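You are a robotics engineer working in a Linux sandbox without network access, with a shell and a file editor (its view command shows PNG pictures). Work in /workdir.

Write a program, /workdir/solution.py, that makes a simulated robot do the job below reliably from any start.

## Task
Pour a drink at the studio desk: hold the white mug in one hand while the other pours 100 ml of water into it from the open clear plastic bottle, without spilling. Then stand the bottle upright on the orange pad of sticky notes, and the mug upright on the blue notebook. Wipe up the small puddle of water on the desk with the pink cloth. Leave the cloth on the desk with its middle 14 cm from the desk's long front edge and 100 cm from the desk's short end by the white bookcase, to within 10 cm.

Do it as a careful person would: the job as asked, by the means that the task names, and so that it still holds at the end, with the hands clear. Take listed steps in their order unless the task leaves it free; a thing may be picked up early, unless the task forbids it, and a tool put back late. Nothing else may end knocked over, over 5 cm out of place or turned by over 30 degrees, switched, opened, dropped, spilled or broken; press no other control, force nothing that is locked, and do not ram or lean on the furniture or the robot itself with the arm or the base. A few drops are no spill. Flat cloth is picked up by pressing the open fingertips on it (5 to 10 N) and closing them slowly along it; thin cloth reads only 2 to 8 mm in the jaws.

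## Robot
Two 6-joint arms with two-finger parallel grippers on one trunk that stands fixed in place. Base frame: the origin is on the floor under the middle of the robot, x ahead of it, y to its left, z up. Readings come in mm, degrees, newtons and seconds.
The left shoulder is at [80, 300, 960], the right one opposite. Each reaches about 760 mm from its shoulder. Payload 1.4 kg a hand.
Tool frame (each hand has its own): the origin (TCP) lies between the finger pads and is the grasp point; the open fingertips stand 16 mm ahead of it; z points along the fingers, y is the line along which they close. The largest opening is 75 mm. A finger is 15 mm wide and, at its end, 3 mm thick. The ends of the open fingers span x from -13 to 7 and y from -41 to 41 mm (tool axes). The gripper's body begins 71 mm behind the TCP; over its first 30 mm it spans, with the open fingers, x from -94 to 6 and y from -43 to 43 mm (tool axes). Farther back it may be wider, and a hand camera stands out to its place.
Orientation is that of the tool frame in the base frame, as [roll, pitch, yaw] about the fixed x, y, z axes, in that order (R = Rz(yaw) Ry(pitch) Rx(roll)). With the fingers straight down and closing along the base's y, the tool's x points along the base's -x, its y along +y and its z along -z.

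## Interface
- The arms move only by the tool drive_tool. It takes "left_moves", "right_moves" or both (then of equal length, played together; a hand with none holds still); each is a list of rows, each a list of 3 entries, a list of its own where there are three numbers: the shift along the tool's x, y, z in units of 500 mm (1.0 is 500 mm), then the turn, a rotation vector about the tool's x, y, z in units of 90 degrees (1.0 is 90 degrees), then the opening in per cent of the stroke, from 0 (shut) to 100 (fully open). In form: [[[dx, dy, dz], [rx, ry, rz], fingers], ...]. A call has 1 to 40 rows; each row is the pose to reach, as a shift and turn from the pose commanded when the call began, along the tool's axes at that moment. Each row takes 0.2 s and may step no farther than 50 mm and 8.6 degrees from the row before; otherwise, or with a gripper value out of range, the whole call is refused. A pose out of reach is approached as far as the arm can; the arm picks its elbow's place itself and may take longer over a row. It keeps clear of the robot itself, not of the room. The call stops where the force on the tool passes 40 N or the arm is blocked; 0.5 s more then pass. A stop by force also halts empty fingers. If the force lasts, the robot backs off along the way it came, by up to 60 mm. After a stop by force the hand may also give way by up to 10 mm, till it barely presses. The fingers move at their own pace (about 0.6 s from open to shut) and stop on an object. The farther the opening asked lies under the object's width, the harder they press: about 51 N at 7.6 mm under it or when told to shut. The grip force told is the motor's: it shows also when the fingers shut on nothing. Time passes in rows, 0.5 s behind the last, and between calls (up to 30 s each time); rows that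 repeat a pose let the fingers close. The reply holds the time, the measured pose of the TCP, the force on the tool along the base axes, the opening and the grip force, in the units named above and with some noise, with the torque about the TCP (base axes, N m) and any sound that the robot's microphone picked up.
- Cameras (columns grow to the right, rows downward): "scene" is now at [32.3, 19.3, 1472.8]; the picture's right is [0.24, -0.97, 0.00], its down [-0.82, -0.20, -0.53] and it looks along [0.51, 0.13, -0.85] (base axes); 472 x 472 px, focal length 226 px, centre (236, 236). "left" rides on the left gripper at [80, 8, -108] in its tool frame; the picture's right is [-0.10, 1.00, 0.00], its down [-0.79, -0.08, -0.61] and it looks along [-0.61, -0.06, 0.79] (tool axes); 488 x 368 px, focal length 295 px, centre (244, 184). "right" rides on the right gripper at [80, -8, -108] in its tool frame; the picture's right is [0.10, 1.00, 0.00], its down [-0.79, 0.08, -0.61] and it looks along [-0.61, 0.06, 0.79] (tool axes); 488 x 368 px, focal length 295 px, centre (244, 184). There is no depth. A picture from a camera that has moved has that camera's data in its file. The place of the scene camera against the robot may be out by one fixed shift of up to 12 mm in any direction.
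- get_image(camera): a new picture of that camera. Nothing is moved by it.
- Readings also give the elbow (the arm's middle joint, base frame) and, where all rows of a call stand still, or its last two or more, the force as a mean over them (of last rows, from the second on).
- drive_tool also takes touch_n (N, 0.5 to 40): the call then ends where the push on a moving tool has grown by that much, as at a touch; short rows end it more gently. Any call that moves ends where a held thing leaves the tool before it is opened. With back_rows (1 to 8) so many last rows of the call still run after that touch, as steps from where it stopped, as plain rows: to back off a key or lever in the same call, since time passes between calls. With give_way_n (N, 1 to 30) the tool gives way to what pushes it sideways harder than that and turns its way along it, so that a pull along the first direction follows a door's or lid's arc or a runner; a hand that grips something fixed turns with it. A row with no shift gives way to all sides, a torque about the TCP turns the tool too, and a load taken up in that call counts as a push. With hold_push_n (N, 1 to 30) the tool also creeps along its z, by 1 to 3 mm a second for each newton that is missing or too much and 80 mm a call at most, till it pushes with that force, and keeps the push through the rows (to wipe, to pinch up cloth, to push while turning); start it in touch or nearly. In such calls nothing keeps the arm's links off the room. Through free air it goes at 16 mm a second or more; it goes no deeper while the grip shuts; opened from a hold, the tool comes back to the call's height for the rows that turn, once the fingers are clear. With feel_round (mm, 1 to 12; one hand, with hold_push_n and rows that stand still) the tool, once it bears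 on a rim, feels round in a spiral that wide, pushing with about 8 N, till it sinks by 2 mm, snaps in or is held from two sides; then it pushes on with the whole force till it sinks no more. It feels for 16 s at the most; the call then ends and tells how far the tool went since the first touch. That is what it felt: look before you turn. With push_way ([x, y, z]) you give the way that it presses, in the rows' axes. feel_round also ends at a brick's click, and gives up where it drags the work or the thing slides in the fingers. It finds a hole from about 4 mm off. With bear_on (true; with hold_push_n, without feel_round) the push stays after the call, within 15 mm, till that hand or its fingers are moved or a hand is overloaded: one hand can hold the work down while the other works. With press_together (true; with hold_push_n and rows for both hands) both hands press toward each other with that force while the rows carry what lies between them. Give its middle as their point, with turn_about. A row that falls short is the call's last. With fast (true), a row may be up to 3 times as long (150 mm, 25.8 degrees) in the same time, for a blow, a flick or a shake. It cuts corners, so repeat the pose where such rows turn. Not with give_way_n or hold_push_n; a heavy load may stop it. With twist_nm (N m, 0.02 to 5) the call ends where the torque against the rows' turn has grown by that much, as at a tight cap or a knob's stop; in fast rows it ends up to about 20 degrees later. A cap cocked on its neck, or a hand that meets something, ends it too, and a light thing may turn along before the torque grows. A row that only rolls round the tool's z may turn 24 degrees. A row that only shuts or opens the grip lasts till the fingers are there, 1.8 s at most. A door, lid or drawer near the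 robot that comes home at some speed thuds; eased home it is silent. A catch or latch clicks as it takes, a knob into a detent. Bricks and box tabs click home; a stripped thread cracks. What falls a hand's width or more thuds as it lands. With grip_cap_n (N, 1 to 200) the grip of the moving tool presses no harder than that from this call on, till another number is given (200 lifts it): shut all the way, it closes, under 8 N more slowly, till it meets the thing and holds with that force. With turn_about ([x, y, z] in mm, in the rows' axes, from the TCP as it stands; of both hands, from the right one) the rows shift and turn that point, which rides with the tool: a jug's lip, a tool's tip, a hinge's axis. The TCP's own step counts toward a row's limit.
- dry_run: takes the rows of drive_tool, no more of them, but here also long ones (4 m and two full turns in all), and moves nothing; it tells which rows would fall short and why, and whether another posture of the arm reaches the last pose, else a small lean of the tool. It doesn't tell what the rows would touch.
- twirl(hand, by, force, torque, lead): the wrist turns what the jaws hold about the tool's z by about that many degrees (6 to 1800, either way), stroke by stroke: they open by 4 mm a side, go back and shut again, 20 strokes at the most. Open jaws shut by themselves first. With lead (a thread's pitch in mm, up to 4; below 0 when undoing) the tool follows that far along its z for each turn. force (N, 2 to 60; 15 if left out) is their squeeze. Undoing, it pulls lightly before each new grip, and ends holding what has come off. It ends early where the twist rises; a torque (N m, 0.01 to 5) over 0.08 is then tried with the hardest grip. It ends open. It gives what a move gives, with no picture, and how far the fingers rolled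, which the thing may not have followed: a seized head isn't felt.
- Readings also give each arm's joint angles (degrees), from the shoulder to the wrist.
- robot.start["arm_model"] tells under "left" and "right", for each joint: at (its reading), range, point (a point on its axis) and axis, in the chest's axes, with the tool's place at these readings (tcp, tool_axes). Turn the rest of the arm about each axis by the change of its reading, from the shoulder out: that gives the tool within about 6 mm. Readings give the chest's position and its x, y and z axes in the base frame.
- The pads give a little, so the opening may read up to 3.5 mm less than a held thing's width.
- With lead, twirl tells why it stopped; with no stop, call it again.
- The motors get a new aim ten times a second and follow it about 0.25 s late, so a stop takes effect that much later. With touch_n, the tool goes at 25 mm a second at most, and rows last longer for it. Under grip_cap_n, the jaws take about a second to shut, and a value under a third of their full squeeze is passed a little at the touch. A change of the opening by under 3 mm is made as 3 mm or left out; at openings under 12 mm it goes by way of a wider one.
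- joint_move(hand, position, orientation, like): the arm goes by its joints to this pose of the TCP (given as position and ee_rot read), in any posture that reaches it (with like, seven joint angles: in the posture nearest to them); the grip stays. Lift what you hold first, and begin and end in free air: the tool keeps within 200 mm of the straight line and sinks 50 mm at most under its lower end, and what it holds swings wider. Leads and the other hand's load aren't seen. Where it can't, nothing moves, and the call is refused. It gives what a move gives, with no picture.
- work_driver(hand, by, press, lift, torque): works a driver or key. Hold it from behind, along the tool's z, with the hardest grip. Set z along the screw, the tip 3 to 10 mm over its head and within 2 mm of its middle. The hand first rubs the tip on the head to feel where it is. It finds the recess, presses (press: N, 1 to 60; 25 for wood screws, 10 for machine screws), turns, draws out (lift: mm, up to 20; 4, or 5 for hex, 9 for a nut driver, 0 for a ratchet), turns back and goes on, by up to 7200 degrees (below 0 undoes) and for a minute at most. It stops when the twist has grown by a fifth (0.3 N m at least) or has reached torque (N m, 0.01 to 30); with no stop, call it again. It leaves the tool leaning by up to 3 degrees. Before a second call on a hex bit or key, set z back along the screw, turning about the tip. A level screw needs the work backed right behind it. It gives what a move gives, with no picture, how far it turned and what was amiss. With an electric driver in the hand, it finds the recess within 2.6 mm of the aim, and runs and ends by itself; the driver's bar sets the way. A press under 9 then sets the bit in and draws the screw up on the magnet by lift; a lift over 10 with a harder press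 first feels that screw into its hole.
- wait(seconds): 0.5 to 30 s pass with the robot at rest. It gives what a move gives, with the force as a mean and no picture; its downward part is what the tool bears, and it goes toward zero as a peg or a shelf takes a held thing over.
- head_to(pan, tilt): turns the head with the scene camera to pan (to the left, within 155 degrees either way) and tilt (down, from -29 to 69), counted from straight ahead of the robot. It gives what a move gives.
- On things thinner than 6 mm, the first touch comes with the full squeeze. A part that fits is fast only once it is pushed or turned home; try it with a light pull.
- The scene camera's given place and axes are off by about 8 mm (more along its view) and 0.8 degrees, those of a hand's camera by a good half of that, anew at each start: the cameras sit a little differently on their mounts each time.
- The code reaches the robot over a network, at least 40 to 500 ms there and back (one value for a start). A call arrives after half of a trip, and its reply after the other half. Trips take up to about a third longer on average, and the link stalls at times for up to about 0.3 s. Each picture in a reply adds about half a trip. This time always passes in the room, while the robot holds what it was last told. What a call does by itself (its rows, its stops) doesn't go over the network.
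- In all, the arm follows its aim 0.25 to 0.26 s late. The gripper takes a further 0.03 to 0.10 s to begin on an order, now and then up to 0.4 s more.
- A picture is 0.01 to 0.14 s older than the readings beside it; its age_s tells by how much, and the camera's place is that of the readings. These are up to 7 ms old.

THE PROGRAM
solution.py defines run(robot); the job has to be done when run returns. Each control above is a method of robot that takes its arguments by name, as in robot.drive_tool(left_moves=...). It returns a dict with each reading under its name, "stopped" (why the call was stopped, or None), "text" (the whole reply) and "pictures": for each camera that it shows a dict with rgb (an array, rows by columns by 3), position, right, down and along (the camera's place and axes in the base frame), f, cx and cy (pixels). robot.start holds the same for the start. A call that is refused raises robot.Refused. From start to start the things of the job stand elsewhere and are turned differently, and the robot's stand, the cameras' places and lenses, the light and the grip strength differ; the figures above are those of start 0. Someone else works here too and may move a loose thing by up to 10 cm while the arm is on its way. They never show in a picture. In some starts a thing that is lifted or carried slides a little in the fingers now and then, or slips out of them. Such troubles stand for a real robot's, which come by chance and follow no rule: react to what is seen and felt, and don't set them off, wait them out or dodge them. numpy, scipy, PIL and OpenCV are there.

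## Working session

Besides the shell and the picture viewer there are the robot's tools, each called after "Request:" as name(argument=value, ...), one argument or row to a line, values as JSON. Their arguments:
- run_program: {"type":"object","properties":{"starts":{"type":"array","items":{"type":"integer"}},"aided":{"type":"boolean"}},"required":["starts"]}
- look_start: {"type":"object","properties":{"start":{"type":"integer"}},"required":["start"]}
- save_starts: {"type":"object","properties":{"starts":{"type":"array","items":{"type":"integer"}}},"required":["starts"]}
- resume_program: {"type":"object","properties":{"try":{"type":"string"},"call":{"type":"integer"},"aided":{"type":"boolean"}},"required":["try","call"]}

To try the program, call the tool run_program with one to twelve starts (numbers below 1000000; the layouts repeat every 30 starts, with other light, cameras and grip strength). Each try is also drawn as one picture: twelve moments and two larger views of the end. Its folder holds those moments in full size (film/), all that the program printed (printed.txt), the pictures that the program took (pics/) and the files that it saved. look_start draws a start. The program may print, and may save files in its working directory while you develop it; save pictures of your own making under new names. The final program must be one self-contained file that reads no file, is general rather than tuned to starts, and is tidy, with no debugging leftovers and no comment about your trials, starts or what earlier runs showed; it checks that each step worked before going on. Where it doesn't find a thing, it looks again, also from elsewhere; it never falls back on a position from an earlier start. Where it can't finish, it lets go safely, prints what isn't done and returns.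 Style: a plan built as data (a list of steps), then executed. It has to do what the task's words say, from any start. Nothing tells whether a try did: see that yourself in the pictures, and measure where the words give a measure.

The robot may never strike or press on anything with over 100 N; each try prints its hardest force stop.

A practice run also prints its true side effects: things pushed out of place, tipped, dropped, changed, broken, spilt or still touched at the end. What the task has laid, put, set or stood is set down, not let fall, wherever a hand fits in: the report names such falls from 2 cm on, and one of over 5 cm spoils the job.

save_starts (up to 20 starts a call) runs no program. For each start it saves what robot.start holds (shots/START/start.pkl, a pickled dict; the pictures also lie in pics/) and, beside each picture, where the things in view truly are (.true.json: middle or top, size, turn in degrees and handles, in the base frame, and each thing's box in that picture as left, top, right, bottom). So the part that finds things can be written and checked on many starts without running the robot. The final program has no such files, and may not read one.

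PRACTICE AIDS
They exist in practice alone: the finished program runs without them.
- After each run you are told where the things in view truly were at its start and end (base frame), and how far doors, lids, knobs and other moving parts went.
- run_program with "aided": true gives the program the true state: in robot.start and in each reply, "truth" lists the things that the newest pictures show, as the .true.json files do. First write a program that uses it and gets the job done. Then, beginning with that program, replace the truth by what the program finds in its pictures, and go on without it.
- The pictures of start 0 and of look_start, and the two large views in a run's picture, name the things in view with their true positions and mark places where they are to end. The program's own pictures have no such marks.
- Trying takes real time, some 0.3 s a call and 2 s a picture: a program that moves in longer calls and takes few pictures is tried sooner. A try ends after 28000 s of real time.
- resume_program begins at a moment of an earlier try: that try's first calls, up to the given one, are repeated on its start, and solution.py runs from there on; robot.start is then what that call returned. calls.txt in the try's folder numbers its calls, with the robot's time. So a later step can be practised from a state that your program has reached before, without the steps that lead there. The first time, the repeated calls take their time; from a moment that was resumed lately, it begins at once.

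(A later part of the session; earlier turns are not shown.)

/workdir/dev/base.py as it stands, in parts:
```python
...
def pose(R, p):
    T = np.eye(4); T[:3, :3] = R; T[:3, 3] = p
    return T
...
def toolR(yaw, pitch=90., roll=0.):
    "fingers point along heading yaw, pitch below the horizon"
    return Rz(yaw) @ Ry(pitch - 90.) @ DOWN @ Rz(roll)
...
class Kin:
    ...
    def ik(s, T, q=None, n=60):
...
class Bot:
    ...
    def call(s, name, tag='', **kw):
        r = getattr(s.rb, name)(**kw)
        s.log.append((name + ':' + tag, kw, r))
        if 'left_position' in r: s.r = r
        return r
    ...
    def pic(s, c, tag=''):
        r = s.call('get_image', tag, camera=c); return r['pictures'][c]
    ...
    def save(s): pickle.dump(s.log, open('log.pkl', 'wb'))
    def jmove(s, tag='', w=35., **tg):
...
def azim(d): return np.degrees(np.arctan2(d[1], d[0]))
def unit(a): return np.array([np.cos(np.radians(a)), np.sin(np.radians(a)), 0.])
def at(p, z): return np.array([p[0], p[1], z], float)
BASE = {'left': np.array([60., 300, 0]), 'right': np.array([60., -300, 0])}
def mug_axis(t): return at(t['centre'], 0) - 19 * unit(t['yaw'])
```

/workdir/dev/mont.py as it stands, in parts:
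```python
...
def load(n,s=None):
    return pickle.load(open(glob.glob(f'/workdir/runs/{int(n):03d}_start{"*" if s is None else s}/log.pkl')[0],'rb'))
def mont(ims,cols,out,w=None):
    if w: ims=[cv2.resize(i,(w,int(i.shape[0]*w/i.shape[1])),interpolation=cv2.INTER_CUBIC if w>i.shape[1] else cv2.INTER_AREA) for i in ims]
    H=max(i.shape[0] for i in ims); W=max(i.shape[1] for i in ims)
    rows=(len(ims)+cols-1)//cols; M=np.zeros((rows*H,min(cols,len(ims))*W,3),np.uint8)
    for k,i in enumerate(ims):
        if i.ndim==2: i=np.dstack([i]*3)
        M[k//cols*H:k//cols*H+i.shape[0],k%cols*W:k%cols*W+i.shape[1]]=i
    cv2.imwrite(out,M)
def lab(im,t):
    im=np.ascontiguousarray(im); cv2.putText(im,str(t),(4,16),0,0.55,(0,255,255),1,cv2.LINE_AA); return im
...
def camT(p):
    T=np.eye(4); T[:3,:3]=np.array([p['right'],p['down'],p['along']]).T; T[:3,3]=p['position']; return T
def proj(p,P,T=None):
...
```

View /workdir/v/m.png

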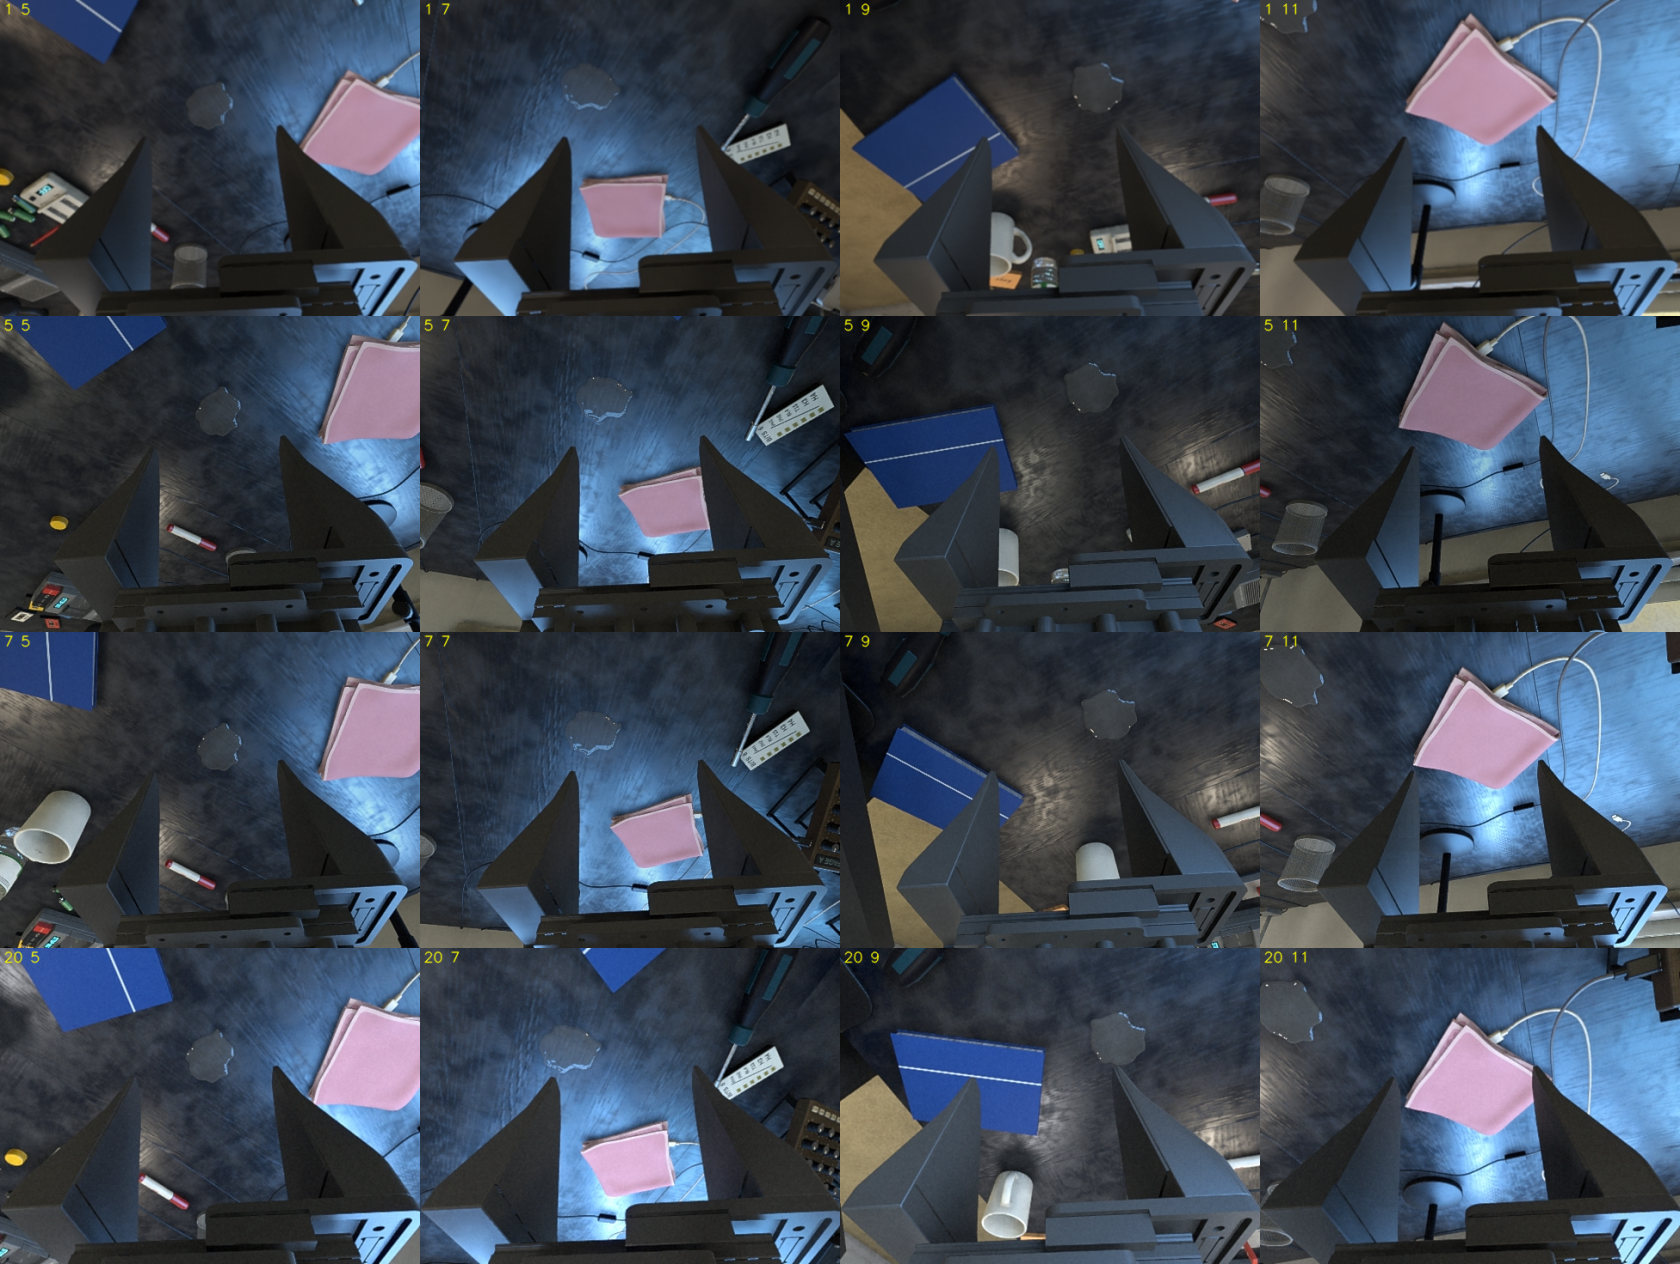

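View /workdir/v/m2.png

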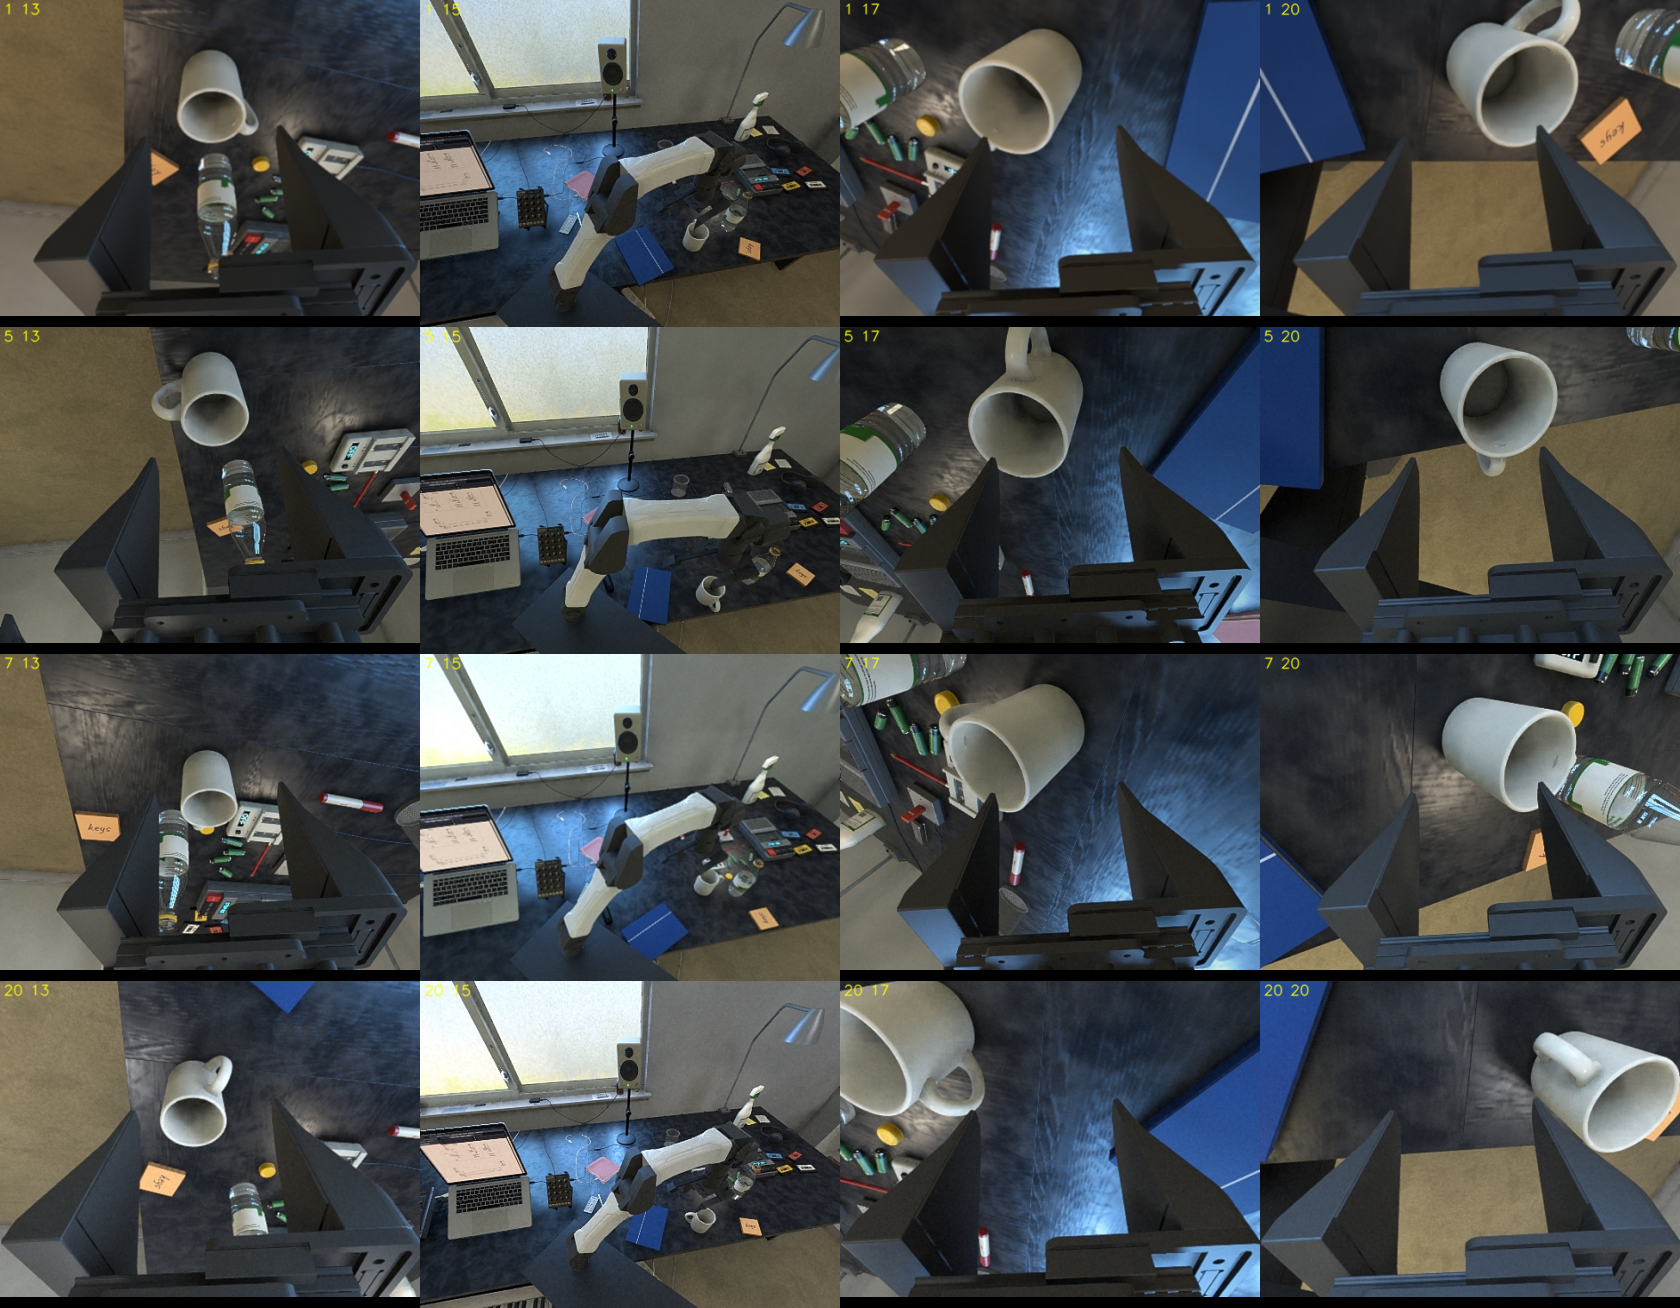

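```bash
cd /workdir; cat > dev/vis.py <<'E'
DESK_Z = 750.0
LIGHT, ORANGE, GREEN, BLUE, PINK = range(5)


def normed(v):
    return v / np.maximum(np.linalg.norm(v, axis=-1, keepdims=True), 1e-9)


class View:
    """One picture, with its camera and its colour features."""

    def __init__(self, picture):
        self.rgb = np.asarray(picture["rgb"])
        axes = np.array([picture["right"], picture["down"], picture["along"]], float).T
        self.R = Rot.from_matrix(axes).as_matrix()
        self.p = np.array(picture["position"], float)
        self.f = float(picture["f"])
        self.c = np.array([picture["cx"], picture["cy"]], float) - 0.5
        self.open = np.ones(self.rgb.shape[:2], np.float32)
        self.cache = {}

    def features(self, blur):
        if blur not in self.cache:
            smooth = cv2.GaussianBlur(self.rgb.astype(np.float32), (0, 0), blur)
            r, g, b = np.log(smooth + 12).transpose(2, 0, 1)
            self.cache[blur] = [0.6 * r + 0.4 * g, np.minimum(r - b, 4 * (r - g) + 0.15), g - np.maximum(r, b) * 0.5 - 0.5 * r,
                                b - r, r + 0.5 * b - 1.5 * g]
        return self.cache[blur]

    def project(self, points):
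        local = (points - self.p) @ self.R
        return self.c + self.f * local[..., :2] / np.maximum(local[..., 2:], 5.0)

    def rays(self, uv):
        uv = (np.asarray(uv, float) - self.c) / self.f
        return np.concatenate([uv, np.ones_like(uv[..., :1])], -1) @ self.R.T

    def on_level(self, uv, z):
        ray = self.rays(uv)
        return self.p + ray * (z - self.p[2]) / np.minimum(ray[..., 2:], -1e-3)


def sample(image, uv, outside=cv2.BORDER_REPLICATE):
    flat = np.ascontiguousarray(uv.reshape(-1, uv.shape[-2], 2), np.float32)
    values = cv2.remap(image, flat, None, cv2.INTER_LINEAR, borderMode=outside)
    return values.reshape(uv.shape[:-1] + image.shape[2:])


class Outline:
    """Edge points of a model; across each, one feature rises in a known direction."""

    def __init__(self):
        self.parts = []

    def add(self, points, toward, feature, contrast, weight=1.0):
        self.parts.append((points, normed(np.broadcast_to(toward, points.shape)), feature, contrast, weight))
        return self

    def edges(self, view, R, p, blur):
        """For each pose and part: how well each point lies on its edge, and whether it is in view."""
        for points, toward, feature, contrast, weight in self.parts:
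            world = points @ R.transpose(0, 2, 1) + p[:, None]
            uv = view.project(world)
            step = normed(view.project(world + toward @ R.transpose(0, 2, 1)) - uv) * (0.4 + blur)
            image = view.features(blur)[feature]
            rise = (sample(image, uv + step) - sample(image, uv - step)) / contrast
            yield rise / np.sqrt(1 + np.abs(rise) ** 1.5), sample(view.open, uv, cv2.BORDER_CONSTANT), weight

    def score(self, view, R, p, blur):
        total = sum(weight * (rise * seen).sum(1) for rise, seen, weight in self.edges(view, R, p, blur))
        return total / sum(len(part[0]) * part[4] for part in self.parts)


def climb(score, start, spread, blurs, prior=None, rounds=7, count=240):
    """Cross-entropy search for the best parameters, from coarse to fine."""
    rng = np.random.default_rng(0)
    best = np.array(start, float)
    cov = np.diag(np.square(spread))
    for blur in blurs:
        for _ in range(rounds):
            tries = best + rng.standard_normal((count, len(best))) @ np.linalg.cholesky(cov + 1e-8 * np.eye(len(best))).T
            values = score(tries, blur)
            if prior is not None:
                values = values - 0.004 * (((tries - start) / prior) ** 2).sum(1)
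            elite = tries[np.argsort(-values)[:count // 8]]
            cov = 0.25 * cov + 0.75 * (elite - best).T @ (elite - best) / len(elite)
            best = elite.mean(0)
        cov = 2 * cov + np.diag(np.square(spread)) * 0.01
    return best, float(score(best[None], blurs[-1])[0])


def around(radius, z, first=-180, last=180, count=24):
    angle = np.radians(first + (last - first) * (np.arange(count) + 0.5) / count)
    out = np.stack([np.cos(angle), np.sin(angle), 0 * angle], 1)
    return out * radius + [0, 0, z], out


def flanks(radius, low, high, distance, count=10):
    angle = np.arccos(min(radius / distance, 0.9))
    out = np.repeat([[np.cos(angle), np.sin(angle), 0], [np.cos(angle), -np.sin(angle), 0]], count, 0)
    return out * radius + np.outer(np.tile(np.linspace(low, high, count), 2), UP), out


def facing(centres, axes, eye):
    """Frames of round things: z along the axis, x toward the eye."""
    z = normed(axes)
    y = normed(np.cross(z, eye - centres))
    return np.stack([np.cross(y, z), y, z], -1)


UP = np.array([0.0, 0.0, 1.0])
MUG_R, MUG_INNER, MUG_H = 39.0, 35.0, 95.0
BOTTLE_R, BOTTLE_H = 32.0, 213.0
LABEL = (55.0, 113.0)
RING_R, RING = 15.0, (196.0, 200.0)


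def mug_outline(eye):
    """The mug about the middle of its rim, as seen from eye = (distance from the axis, height)."""
    shape = Outline()
    points, out = flanks(MUG_R, -86, -8, eye[0], 12)
    shape.add(points, -out, LIGHT, 0.35)
    points, out = around(MUG_R - 1.0, 1.5 - MUG_H, -70, 70, 14)
    shape.add(points, 0.6 * UP - out, LIGHT, 0.35)
    points, out = around(MUG_R - 0.3, -1.0, 80, 280, 22)
    shape.add(points, -out, LIGHT, 0.35)
    points, out = around(MUG_R - 0.5, -1.0, -80, 80, 16)
    shape.add(points, -out, LIGHT, 0.12, 0.5)
    points, out = around(MUG_INNER + 0.5, -0.7, -110, 110, 22)
    return shape.add(points, out, LIGHT, 0.2)


def bottle_outline(eye):
    """The bottle's label and neck ring about the middle of its foot."""
    shape = Outline()
    points, out = flanks(BOTTLE_R, LABEL[0] + 14, LABEL[1] - 4, eye[0], 10)
    shape.add(points, -out, LIGHT, 0.3)
    shape.add(around(BOTTLE_R, LABEL[1] - 1.6, -65, 65, 14)[0], -UP, LIGHT, 0.3)
    shape.add(around(BOTTLE_R, LABEL[0], -65, 65, 14)[0], UP, GREEN, 0.12)
    shape.add(around(RING_R, RING[0], -60, 60, 6)[0], UP, ORANGE, 0.2)
    shape.add(around(RING_R, RING[1], -60, 60, 6)[0], -UP, ORANGE, 0.2)
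    points, out = flanks(RING_R, RING[0] + 1.5, RING[1] - 1.5, eye[0], 2)
    return shape.add(points, -out, ORANGE, 0.2, 2.0)


def seen_from(view, centre, axis):
    offset = view.p - centre
    return np.linalg.norm(np.cross(offset, axis)), offset @ axis


def fit_round(view, outline, centre, axis, shift, lean, blurs, pivot=0.0):
    """Refine the place and the axis of a round thing; shift (mm) and lean (degrees) tell how unsure they are."""
    shape = outline(seen_from(view, centre, axis))
    frame = facing(centre, axis, view.p)

    def poses(x):
        axes = normed(axis + np.radians(x[:, 3:]) @ frame[:, :2].T)
        return centre + pivot * (axis - axes) + x[:, :3], axes

    def score(x, blur):
        centres, axes = poses(x)
        return shape.score(view, facing(centres, axes, view.p), centres, blur)

    spread = np.r_[np.broadcast_to(shift, 3), lean, lean]
    best, value = climb(score, np.zeros(5), 0.6 * spread, blurs, spread)
    centres, axes = poses(best[None])
    return centres[0], axes[0], value


def grid(centre, reach, step):
    ticks = np.arange(-reach, reach + 0.1, step)
    offsets = np.stack(np.meshgrid(ticks, ticks, [0.0]), -1).reshape(-1, 3)
    return centre + offsets[np.linalg.norm(offsets, axis=1) <= reach]


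def peaks(places, values, apart, count):
    found = []
    values = values.copy()
    for _ in range(count):
        found.append(places[np.argmax(values)])
        values[np.linalg.norm(places - found[-1], axis=1) < apart] = -np.inf
    return found


def find_round(view, outline, near, reach, shift, lean, pivot):
    """Search the desk round a place for an upright round thing."""
    pixel = np.linalg.norm(near - view.p) / view.f
    blurs = (3.0, 1.5, 0.7) if pixel < 1.2 else (2.0, 1.2, 0.7) if pixel < 2.2 else (1.0, 0.6)
    places = grid(near, reach, max(pixel * blurs[0], reach / 85))
    shape = outline(seen_from(view, near, UP))
    values = shape.score(view, facing(places, np.broadcast_to(UP, places.shape), view.p), places, blurs[0])
    fits = [fit_round(view, outline, place, UP, shift, lean, blurs, pivot) for place in peaks(places, values, 20, 3)]
    return max(fits, key=lambda fit: fit[2])
E
cat > dev/t.py <<'E'
import sys,json,time; sys.path.insert(0,'/workdir/dev')
from mont import *
exec(open('/workdir/dev/base.py').read()); exec(open('/workdir/dev/vis.py').read())
def truth(L,i):
    T={}
    for _,_,r in L[:i+1]:
        for t in r.get('truth') or []: T[t['name']]=t
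    return T
def shot(s):
    T={}
    for c in ['left','right','scene']:
        for t in json.load(open(f'/workdir/shots/{s}/pics/000_{c}.true.json'))['things']: T[t['name']]=t
    return pickle.load(open(f'/workdir/shots/{s}/start.pkl','rb')),T
def dots(im,v,P,k,col=(0,0,255)):
    for u in v.project(P): cv2.circle(im,tuple(np.round(((u+.5)*k-.5)*16).astype(int)),16,col,-1,cv2.LINE_AA,4)
def show_round(im,v,outline,c,a,k):
    R=facing(c,a,v.p)
    for P,*_ in outline(seen_from(v,c,a)).parts: dots(im,v,P@R.T+c,k)
def big(v,k): return cv2.resize(v.rgb[:,:,::-1],None,fx=k,fy=k,interpolation=cv2.INTER_CUBIC)
def crop(im,u,k,w,h):
    M=np.float32([[1,0,w/2-u[0]*k],[0,1,h/2-u[1]*k]]); return cv2.warpAffine(im,np.round(M),(w,h))
E
python3 - <<'E'
exec(open('/workdir/dev/t.py').read())
ims=[];ims2=[]
for s in (1,5,7,11,20,23):
    L=load(4,s)
    for i,(n,kw,r) in enumerate(L):
        T=truth(L,i)
        if n in('get_image:mug','get_image:pre') and i<23:
            v=View(r['pictures']['left']); m=at(mug_axis(T['mug']),845); t0=time.time()
            c,a,sc=find_round(v,mug_outline,m+[30,20,0],110,[8,8,12],5,-40)
            print(s,i,'mug',c-m,np.degrees(a[:2]),round(sc,2),round(time.time()-t0,1))
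            im=big(v,1.5); show_round(im,v,mug_outline,c,a,1.5); ims.append(lab(crop(im,v.project(c-40*a),1.5,270,270),f'{s} {i}'))
        if n=='get_image:bot' and i>26:
            v=View(r['pictures']['right']); m=at(T['water bottle']['centre'],750)
            c,a,sc=find_round(v,bottle_outline,m,40,[8,8,15],5,100)
            print(s,i,'bot',c+100*a-m,np.degrees(a[:2]),round(sc,2))
            im=big(v,1.8); show_round(im,v,bottle_outline,c,a,1.8); ims2.append(lab(crop(im,v.project(c+120*a),1.8,270,480),f'{s} {i}'))
mont(ims,6,'/workdir/v/m.png'); mont(ims2,6,'/workdir/v/m2.png')
E
```

```text
1 13 mug [-2.4  4.   4.2] [0.  0.3] 0.97 0.4
1 17 mug [-0.9  4.7  0. ] [ 0.3 -0.3] 0.94 0.6
1 20 mug [-0.5  0.1  0.3] [0.9 0.8] 0.8 0.7
1 27 bot [ -6.2  -5.2 101.2] [-0.4  2. ] 0.68
1 29 bot [ 23.9  15.5 106.8] [1.  4.9] 0.58
5 13 mug [-4.7 15.3 -7.3] [3.5 0.3] 1.04 0.4
5 17 mug [-2.2 12.3 -8.8] [3.6 0.3] 0.91 0.6
5 20 mug [  2.7   6.3 -10.8] [ 4.3 -0.2] 0.99 0.6
5 27 bot [-10.2   6.7 111. ] [-0.5 -1.7] 0.6
5 29 bot [ -8.1   4.  114.1] [3.2 0.6] 0.49
7 13 mug [  6.4 -10.8   6.6] [-1.8  3.5] 0.99 0.5
7 17 mug [3.1 3.3 5.4] [-2.7  2.7] 0.79 0.6
7 20 mug [ -1.7 -16.4   7.3] [-1.1  3.7] 0.8 0.6
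7 27 bot [-24.9 -18.6  93.6] [ 1.7 -3.6] 0.31
7 29 bot [-24.4 -21.2  81.1] [ -9.9 -13.6] 0.27
11 13 mug [11.  -9.1 11.3] [-4.6 -0.1] 0.93 0.4
11 17 mug [ 0.2 -5.9  8.1] [-4.4 -0.4] 0.85 0.5
11 20 mug [  0.5 -22.8  11.5] [-3.7  0.9] 0.69 0.6
11 27 bot [ -4.4   1.9 128.5] [5.7 1.7] 0.62
11 29 bot [-15.7  -8.1 125.9] [ 2.  -1.2] 0.4
20 13 mug [ -3.6 -27.1  26.3] [-5.5  5.4] 0.97 0.3
20 17 mug [ 35.3 -37.6  -4.8] [5.9 0.4] 0.32 0.4
20 20 mug [ -9.2 -15.1  33.3] [-4.5  6.2] 0.75 0.5
20 27 bot [  9.5   8.3 103.2] [-1.4  1.8] 0.65
20 29 bot [ -1.3  -1.1 102.2] [3.4 6.1] 0.64
23 13 mug [-13.3   6.   -1.1] [1.1 1. ] 0.97 0.4
23 17 mug [-2.3 -3.7 -0.8] [0.8 0.7] 0.96 0.4
23 20 mug [ 1.5 11.  -4.1] [1.5 1. ] 0.84 0.7
23 27 bot [  9.2  -1.7 135.3] [-2.4 -3.7] 0.56
23 29 bot [ -2.9  -1.9 124.8] [8.6 0.6] 0.41
```

View /workdir/v/m.png

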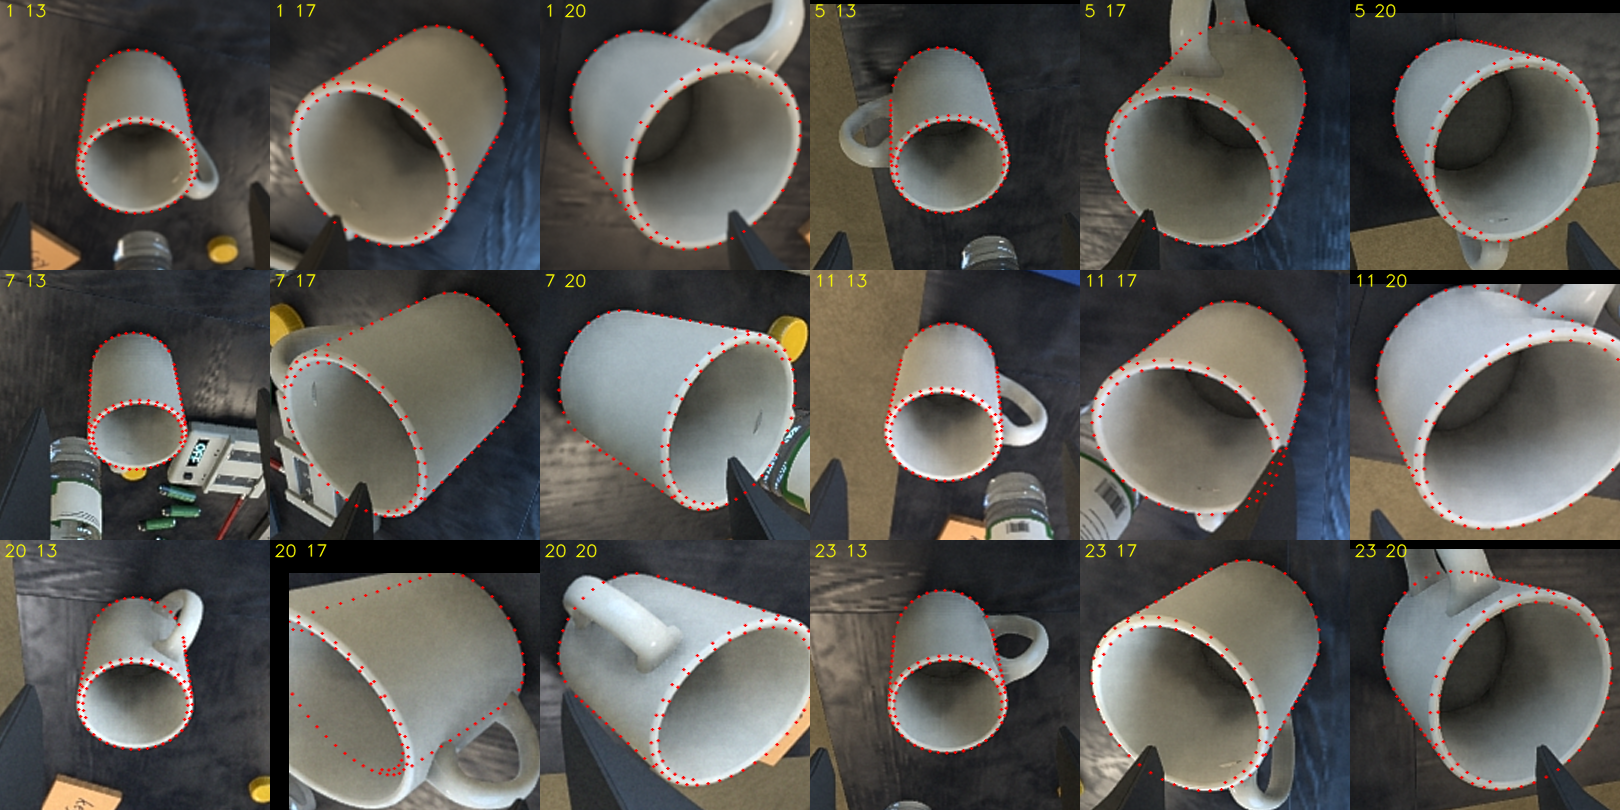

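View /workdir/v/m2.png

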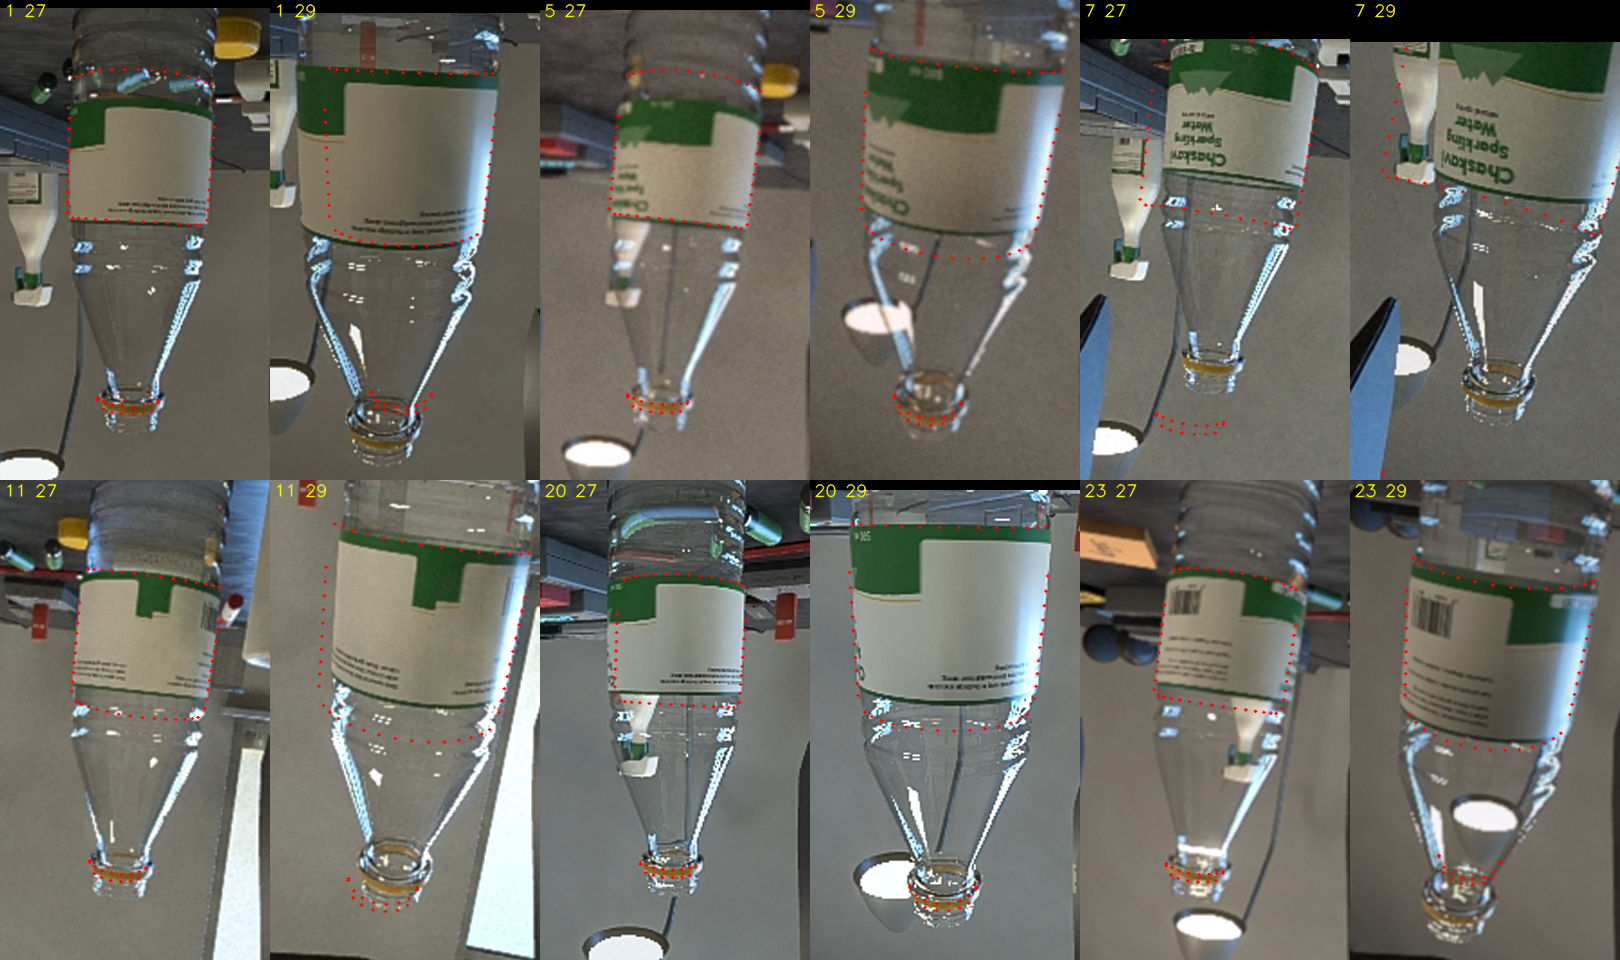

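```bash
cd /workdir; cat > dev/e3.py <<'E'
def run(robot):
    b = Bot(robot); b.verbose = False
    rng = np.random.default_rng(1)
    try:
        b.jmove(left=pose(toolR(25), BASE['left'] + 300 * unit(25) + [0, 0, 1030]), right=pose(toolR(-35), BASE['right'] + 300 * unit(-35) + [0, 0, 1030]))
        for h in ('left', 'right'):
            n = 0; park = b.T(h); k = b.kin[h]
            while n < 24:
                m = at(mug_axis(b.truth('mug')), 800); bot = at(b.truth('water bottle')['centre'], 0)
                a = azim(m - BASE[h]) + rng.uniform(-30, 30)
                p = at(BASE[h] + rng.uniform(220, 560) * unit(a), rng.uniform(985, 1060))
                R = toolR(a + rng.uniform(-25, 25), rng.uniform(30, 100), rng.uniform(-100, 100))
                q, e = k.ik(pose(R, p))
                if e > 1 or (q - k.lim[:, 0]).min() < 4 or (k.lim[:, 1] - q).min() < 4: continue
                cam = p + R @ [80, 0, -108]; d = R.T @ (m - cam)
                z = d @ [-.61, 0, .79]; y = d @ [-.79, 0, -.61] / z; x = d[1] / z
                if z < 0 or z > 380 or abs(x) > .5 or not -.4 < y < -.15: continue
                if np.linalg.norm((p - bot)[:2]) < 170 or cam[2] < 950: continue
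                b.jmove(tag='cal', **{h: pose(R, p)}); b.call('wait', seconds=0.5); b.pic(h, 'cal'); n += 1
            b.jmove(**{h: park})
    finally:
        b.save()
E
cat dev/base.py dev/e3.py > solution.py
python3 - <<'E'
exec(open('/workdir/dev/t.py').read())
s=open('/workdir/dev/vis.py').read()
s=s.replace('''            rise = (sample(image, uv + step) - sample(image, uv - step)) / contrast
            yield rise / np.sqrt(1 + np.abs(rise) ** 1.5), sample''','''            rise = (sample(image, uv + step) - sample(image, uv - step)) / abs(contrast)
            rise = rise if contrast > 0 else np.abs(rise)
            yield rise / np.sqrt(1 + np.abs(rise) ** 1.5), sample''').replace('one feature rises in a known direction."""','one feature rises (with a contrast below 0: rises or falls)."""')
a=s.index('def bottle_outline'); b=s.index('def seen_from')
s=s[:a]+'''def bottle_outline(eye):
    """The bottle's label and neck ring about the middle of its foot."""
    shape = Outline()
    points, out = flanks(BOTTLE_R, LABEL[0] + 2, LABEL[1] - 2, eye[0], 12)
    shape.add(points, -out, LIGHT, -0.25, 0.6).add(points, -out, BLUE, -0.12, 0.4)
    points = around(BOTTLE_R, LABEL[1] - 1.5, -72, 72, 16)[0]
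    shape.add(points, -UP, LIGHT, 0.3).add(points, UP, GREEN, 0.1, 0.4)
    shape.add(around(BOTTLE_R, LABEL[1], -72, 72, 16)[0], -UP, GREEN, 0.1, 0.4)
    shape.add(around(BOTTLE_R, LABEL[0], -72, 72, 16)[0], UP, GREEN, 0.15, 1.3)
    shape.add(around(RING_R, RING[0], -65, 65, 8)[0], UP, ORANGE, 0.2, 1.5)
    shape.add(around(RING_R, RING[1], -65, 65, 8)[0], -UP, ORANGE, 0.2, 1.5)
    points, out = flanks(RING_R, RING[0] + 1.5, RING[1] - 1.5, eye[0], 2)
    return shape.add(points, -out, ORANGE, 0.2, 1.5)


'''+s[b:]
s=s.replace('LABEL = (55.0, 113.0)','LABEL = (66.0, 116.0)').replace('RING_R, RING = 15.0, (196.0, 200.0)','RING_R, RING = 15.0, (198.0, 202.0)')
open('/workdir/dev/vis.py','w').write(s); exec(s)
from scipy.optimize import minimize
D=[]
for s in (1,5,7,11,20,23):
    L=load(4,s)
    for i in (27,29):
        v=View(L[i][2]['pictures']['right']); m=at(truth(L,i)['water bottle']['centre'],750)
        f=[find_round(v,bottle_outline,m+[0,0,dz],30,[8,8,12],5,100) for dz in (-20,0,20)]
        c,a,sc=max(f,key=lambda x:x[2]); D.append([s,i,v,c,a,sc,m])
for it in range(5):
    def tot(x):
        global LABEL,RING,RING_R
        LABEL=(x[0],116.); RING=(x[1],x[2]); RING_R=x[3]
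        return -sum(bottle_outline(seen_from(v,c,a)).score(v,facing(c,a,v.p)[None],c[None],0.7 if it>1 else 1.5)[0] for s,i,v,c,a,sc,m in D)
    x0=np.array([LABEL[0],*RING,RING_R]); x=minimize(tot,x0,method='Nelder-Mead',options=dict(initial_simplex=np.vstack([x0,x0+np.eye(4)*1.5]))).x; print(x.round(2).tolist(),tot(x)/12)
    for d in D: d[3:6]=fit_round(d[2],bottle_outline,d[3],d[4],4,3,(2,1.2,.7),100)
ims=[]
for s,i,v,c,a,sc,m in D:
    print(s,i,c+100*a-m,np.degrees(a[:2]),round(sc,2))
    im=big(v,1.8); show_round(im,v,bottle_outline,c,a,1.8); R=facing(c,a,v.p)
    for P in (around(13,213)[0],around(28,0)[0]): dots(im,v,P@R.T+c,1.8,(0,255,0))
    ims.append(lab(crop(im,v.project(c+120*a),1.8,270,480),f'{s} {i}'))
mont(ims,6,'/workdir/v/m2.png')
E
```

```text
[66.07, 199.23, 203.71, 12.8] -0.65705794
[66.12, 199.4, 203.94, 12.63] -0.6844174
[66.33, 199.94, 203.25, 12.79] -0.7319246
[66.5, 199.99, 203.28, 12.82] -0.7382233
[66.69, 199.98, 203.31, 12.89] -0.7419402
1 27 [-2.8 -3.1 99.2] [-2.4  1.5] 0.92
1 29 [-0.8 -3.2 97.9] [-2.5  1.2] 0.81
5 27 [ -7.7   7.8 108.5] [-1.3 -1.9] 0.75
5 29 [ -6.5   5.5 105.6] [-2.6 -1.6] 0.57
7 27 [ 1.4 -4.3 71.1] [ 3.4 -1.5] 0.83
7 29 [ 6.7 -1.2 71.5] [ 3.3 -2.4] 0.65
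11 27 [ -3.4   2.9 120.2] [-3.1 -4.8] 0.82
11 29 [ -6.3   3.6 119.1] [-3.5 -4.2] 0.7
20 27 [-3.3  1.1 94.7] [-2.7  2.9] 0.89
20 29 [ 0.1 -1.1 93.4] [-3.2  3.2] 0.84
23 27 [ -2.6  -1.8 126.1] [-5.1 -4.7] 0.79
23 29 [-12.4  -4.3 113.4] [7.  0.3] 0.38
```

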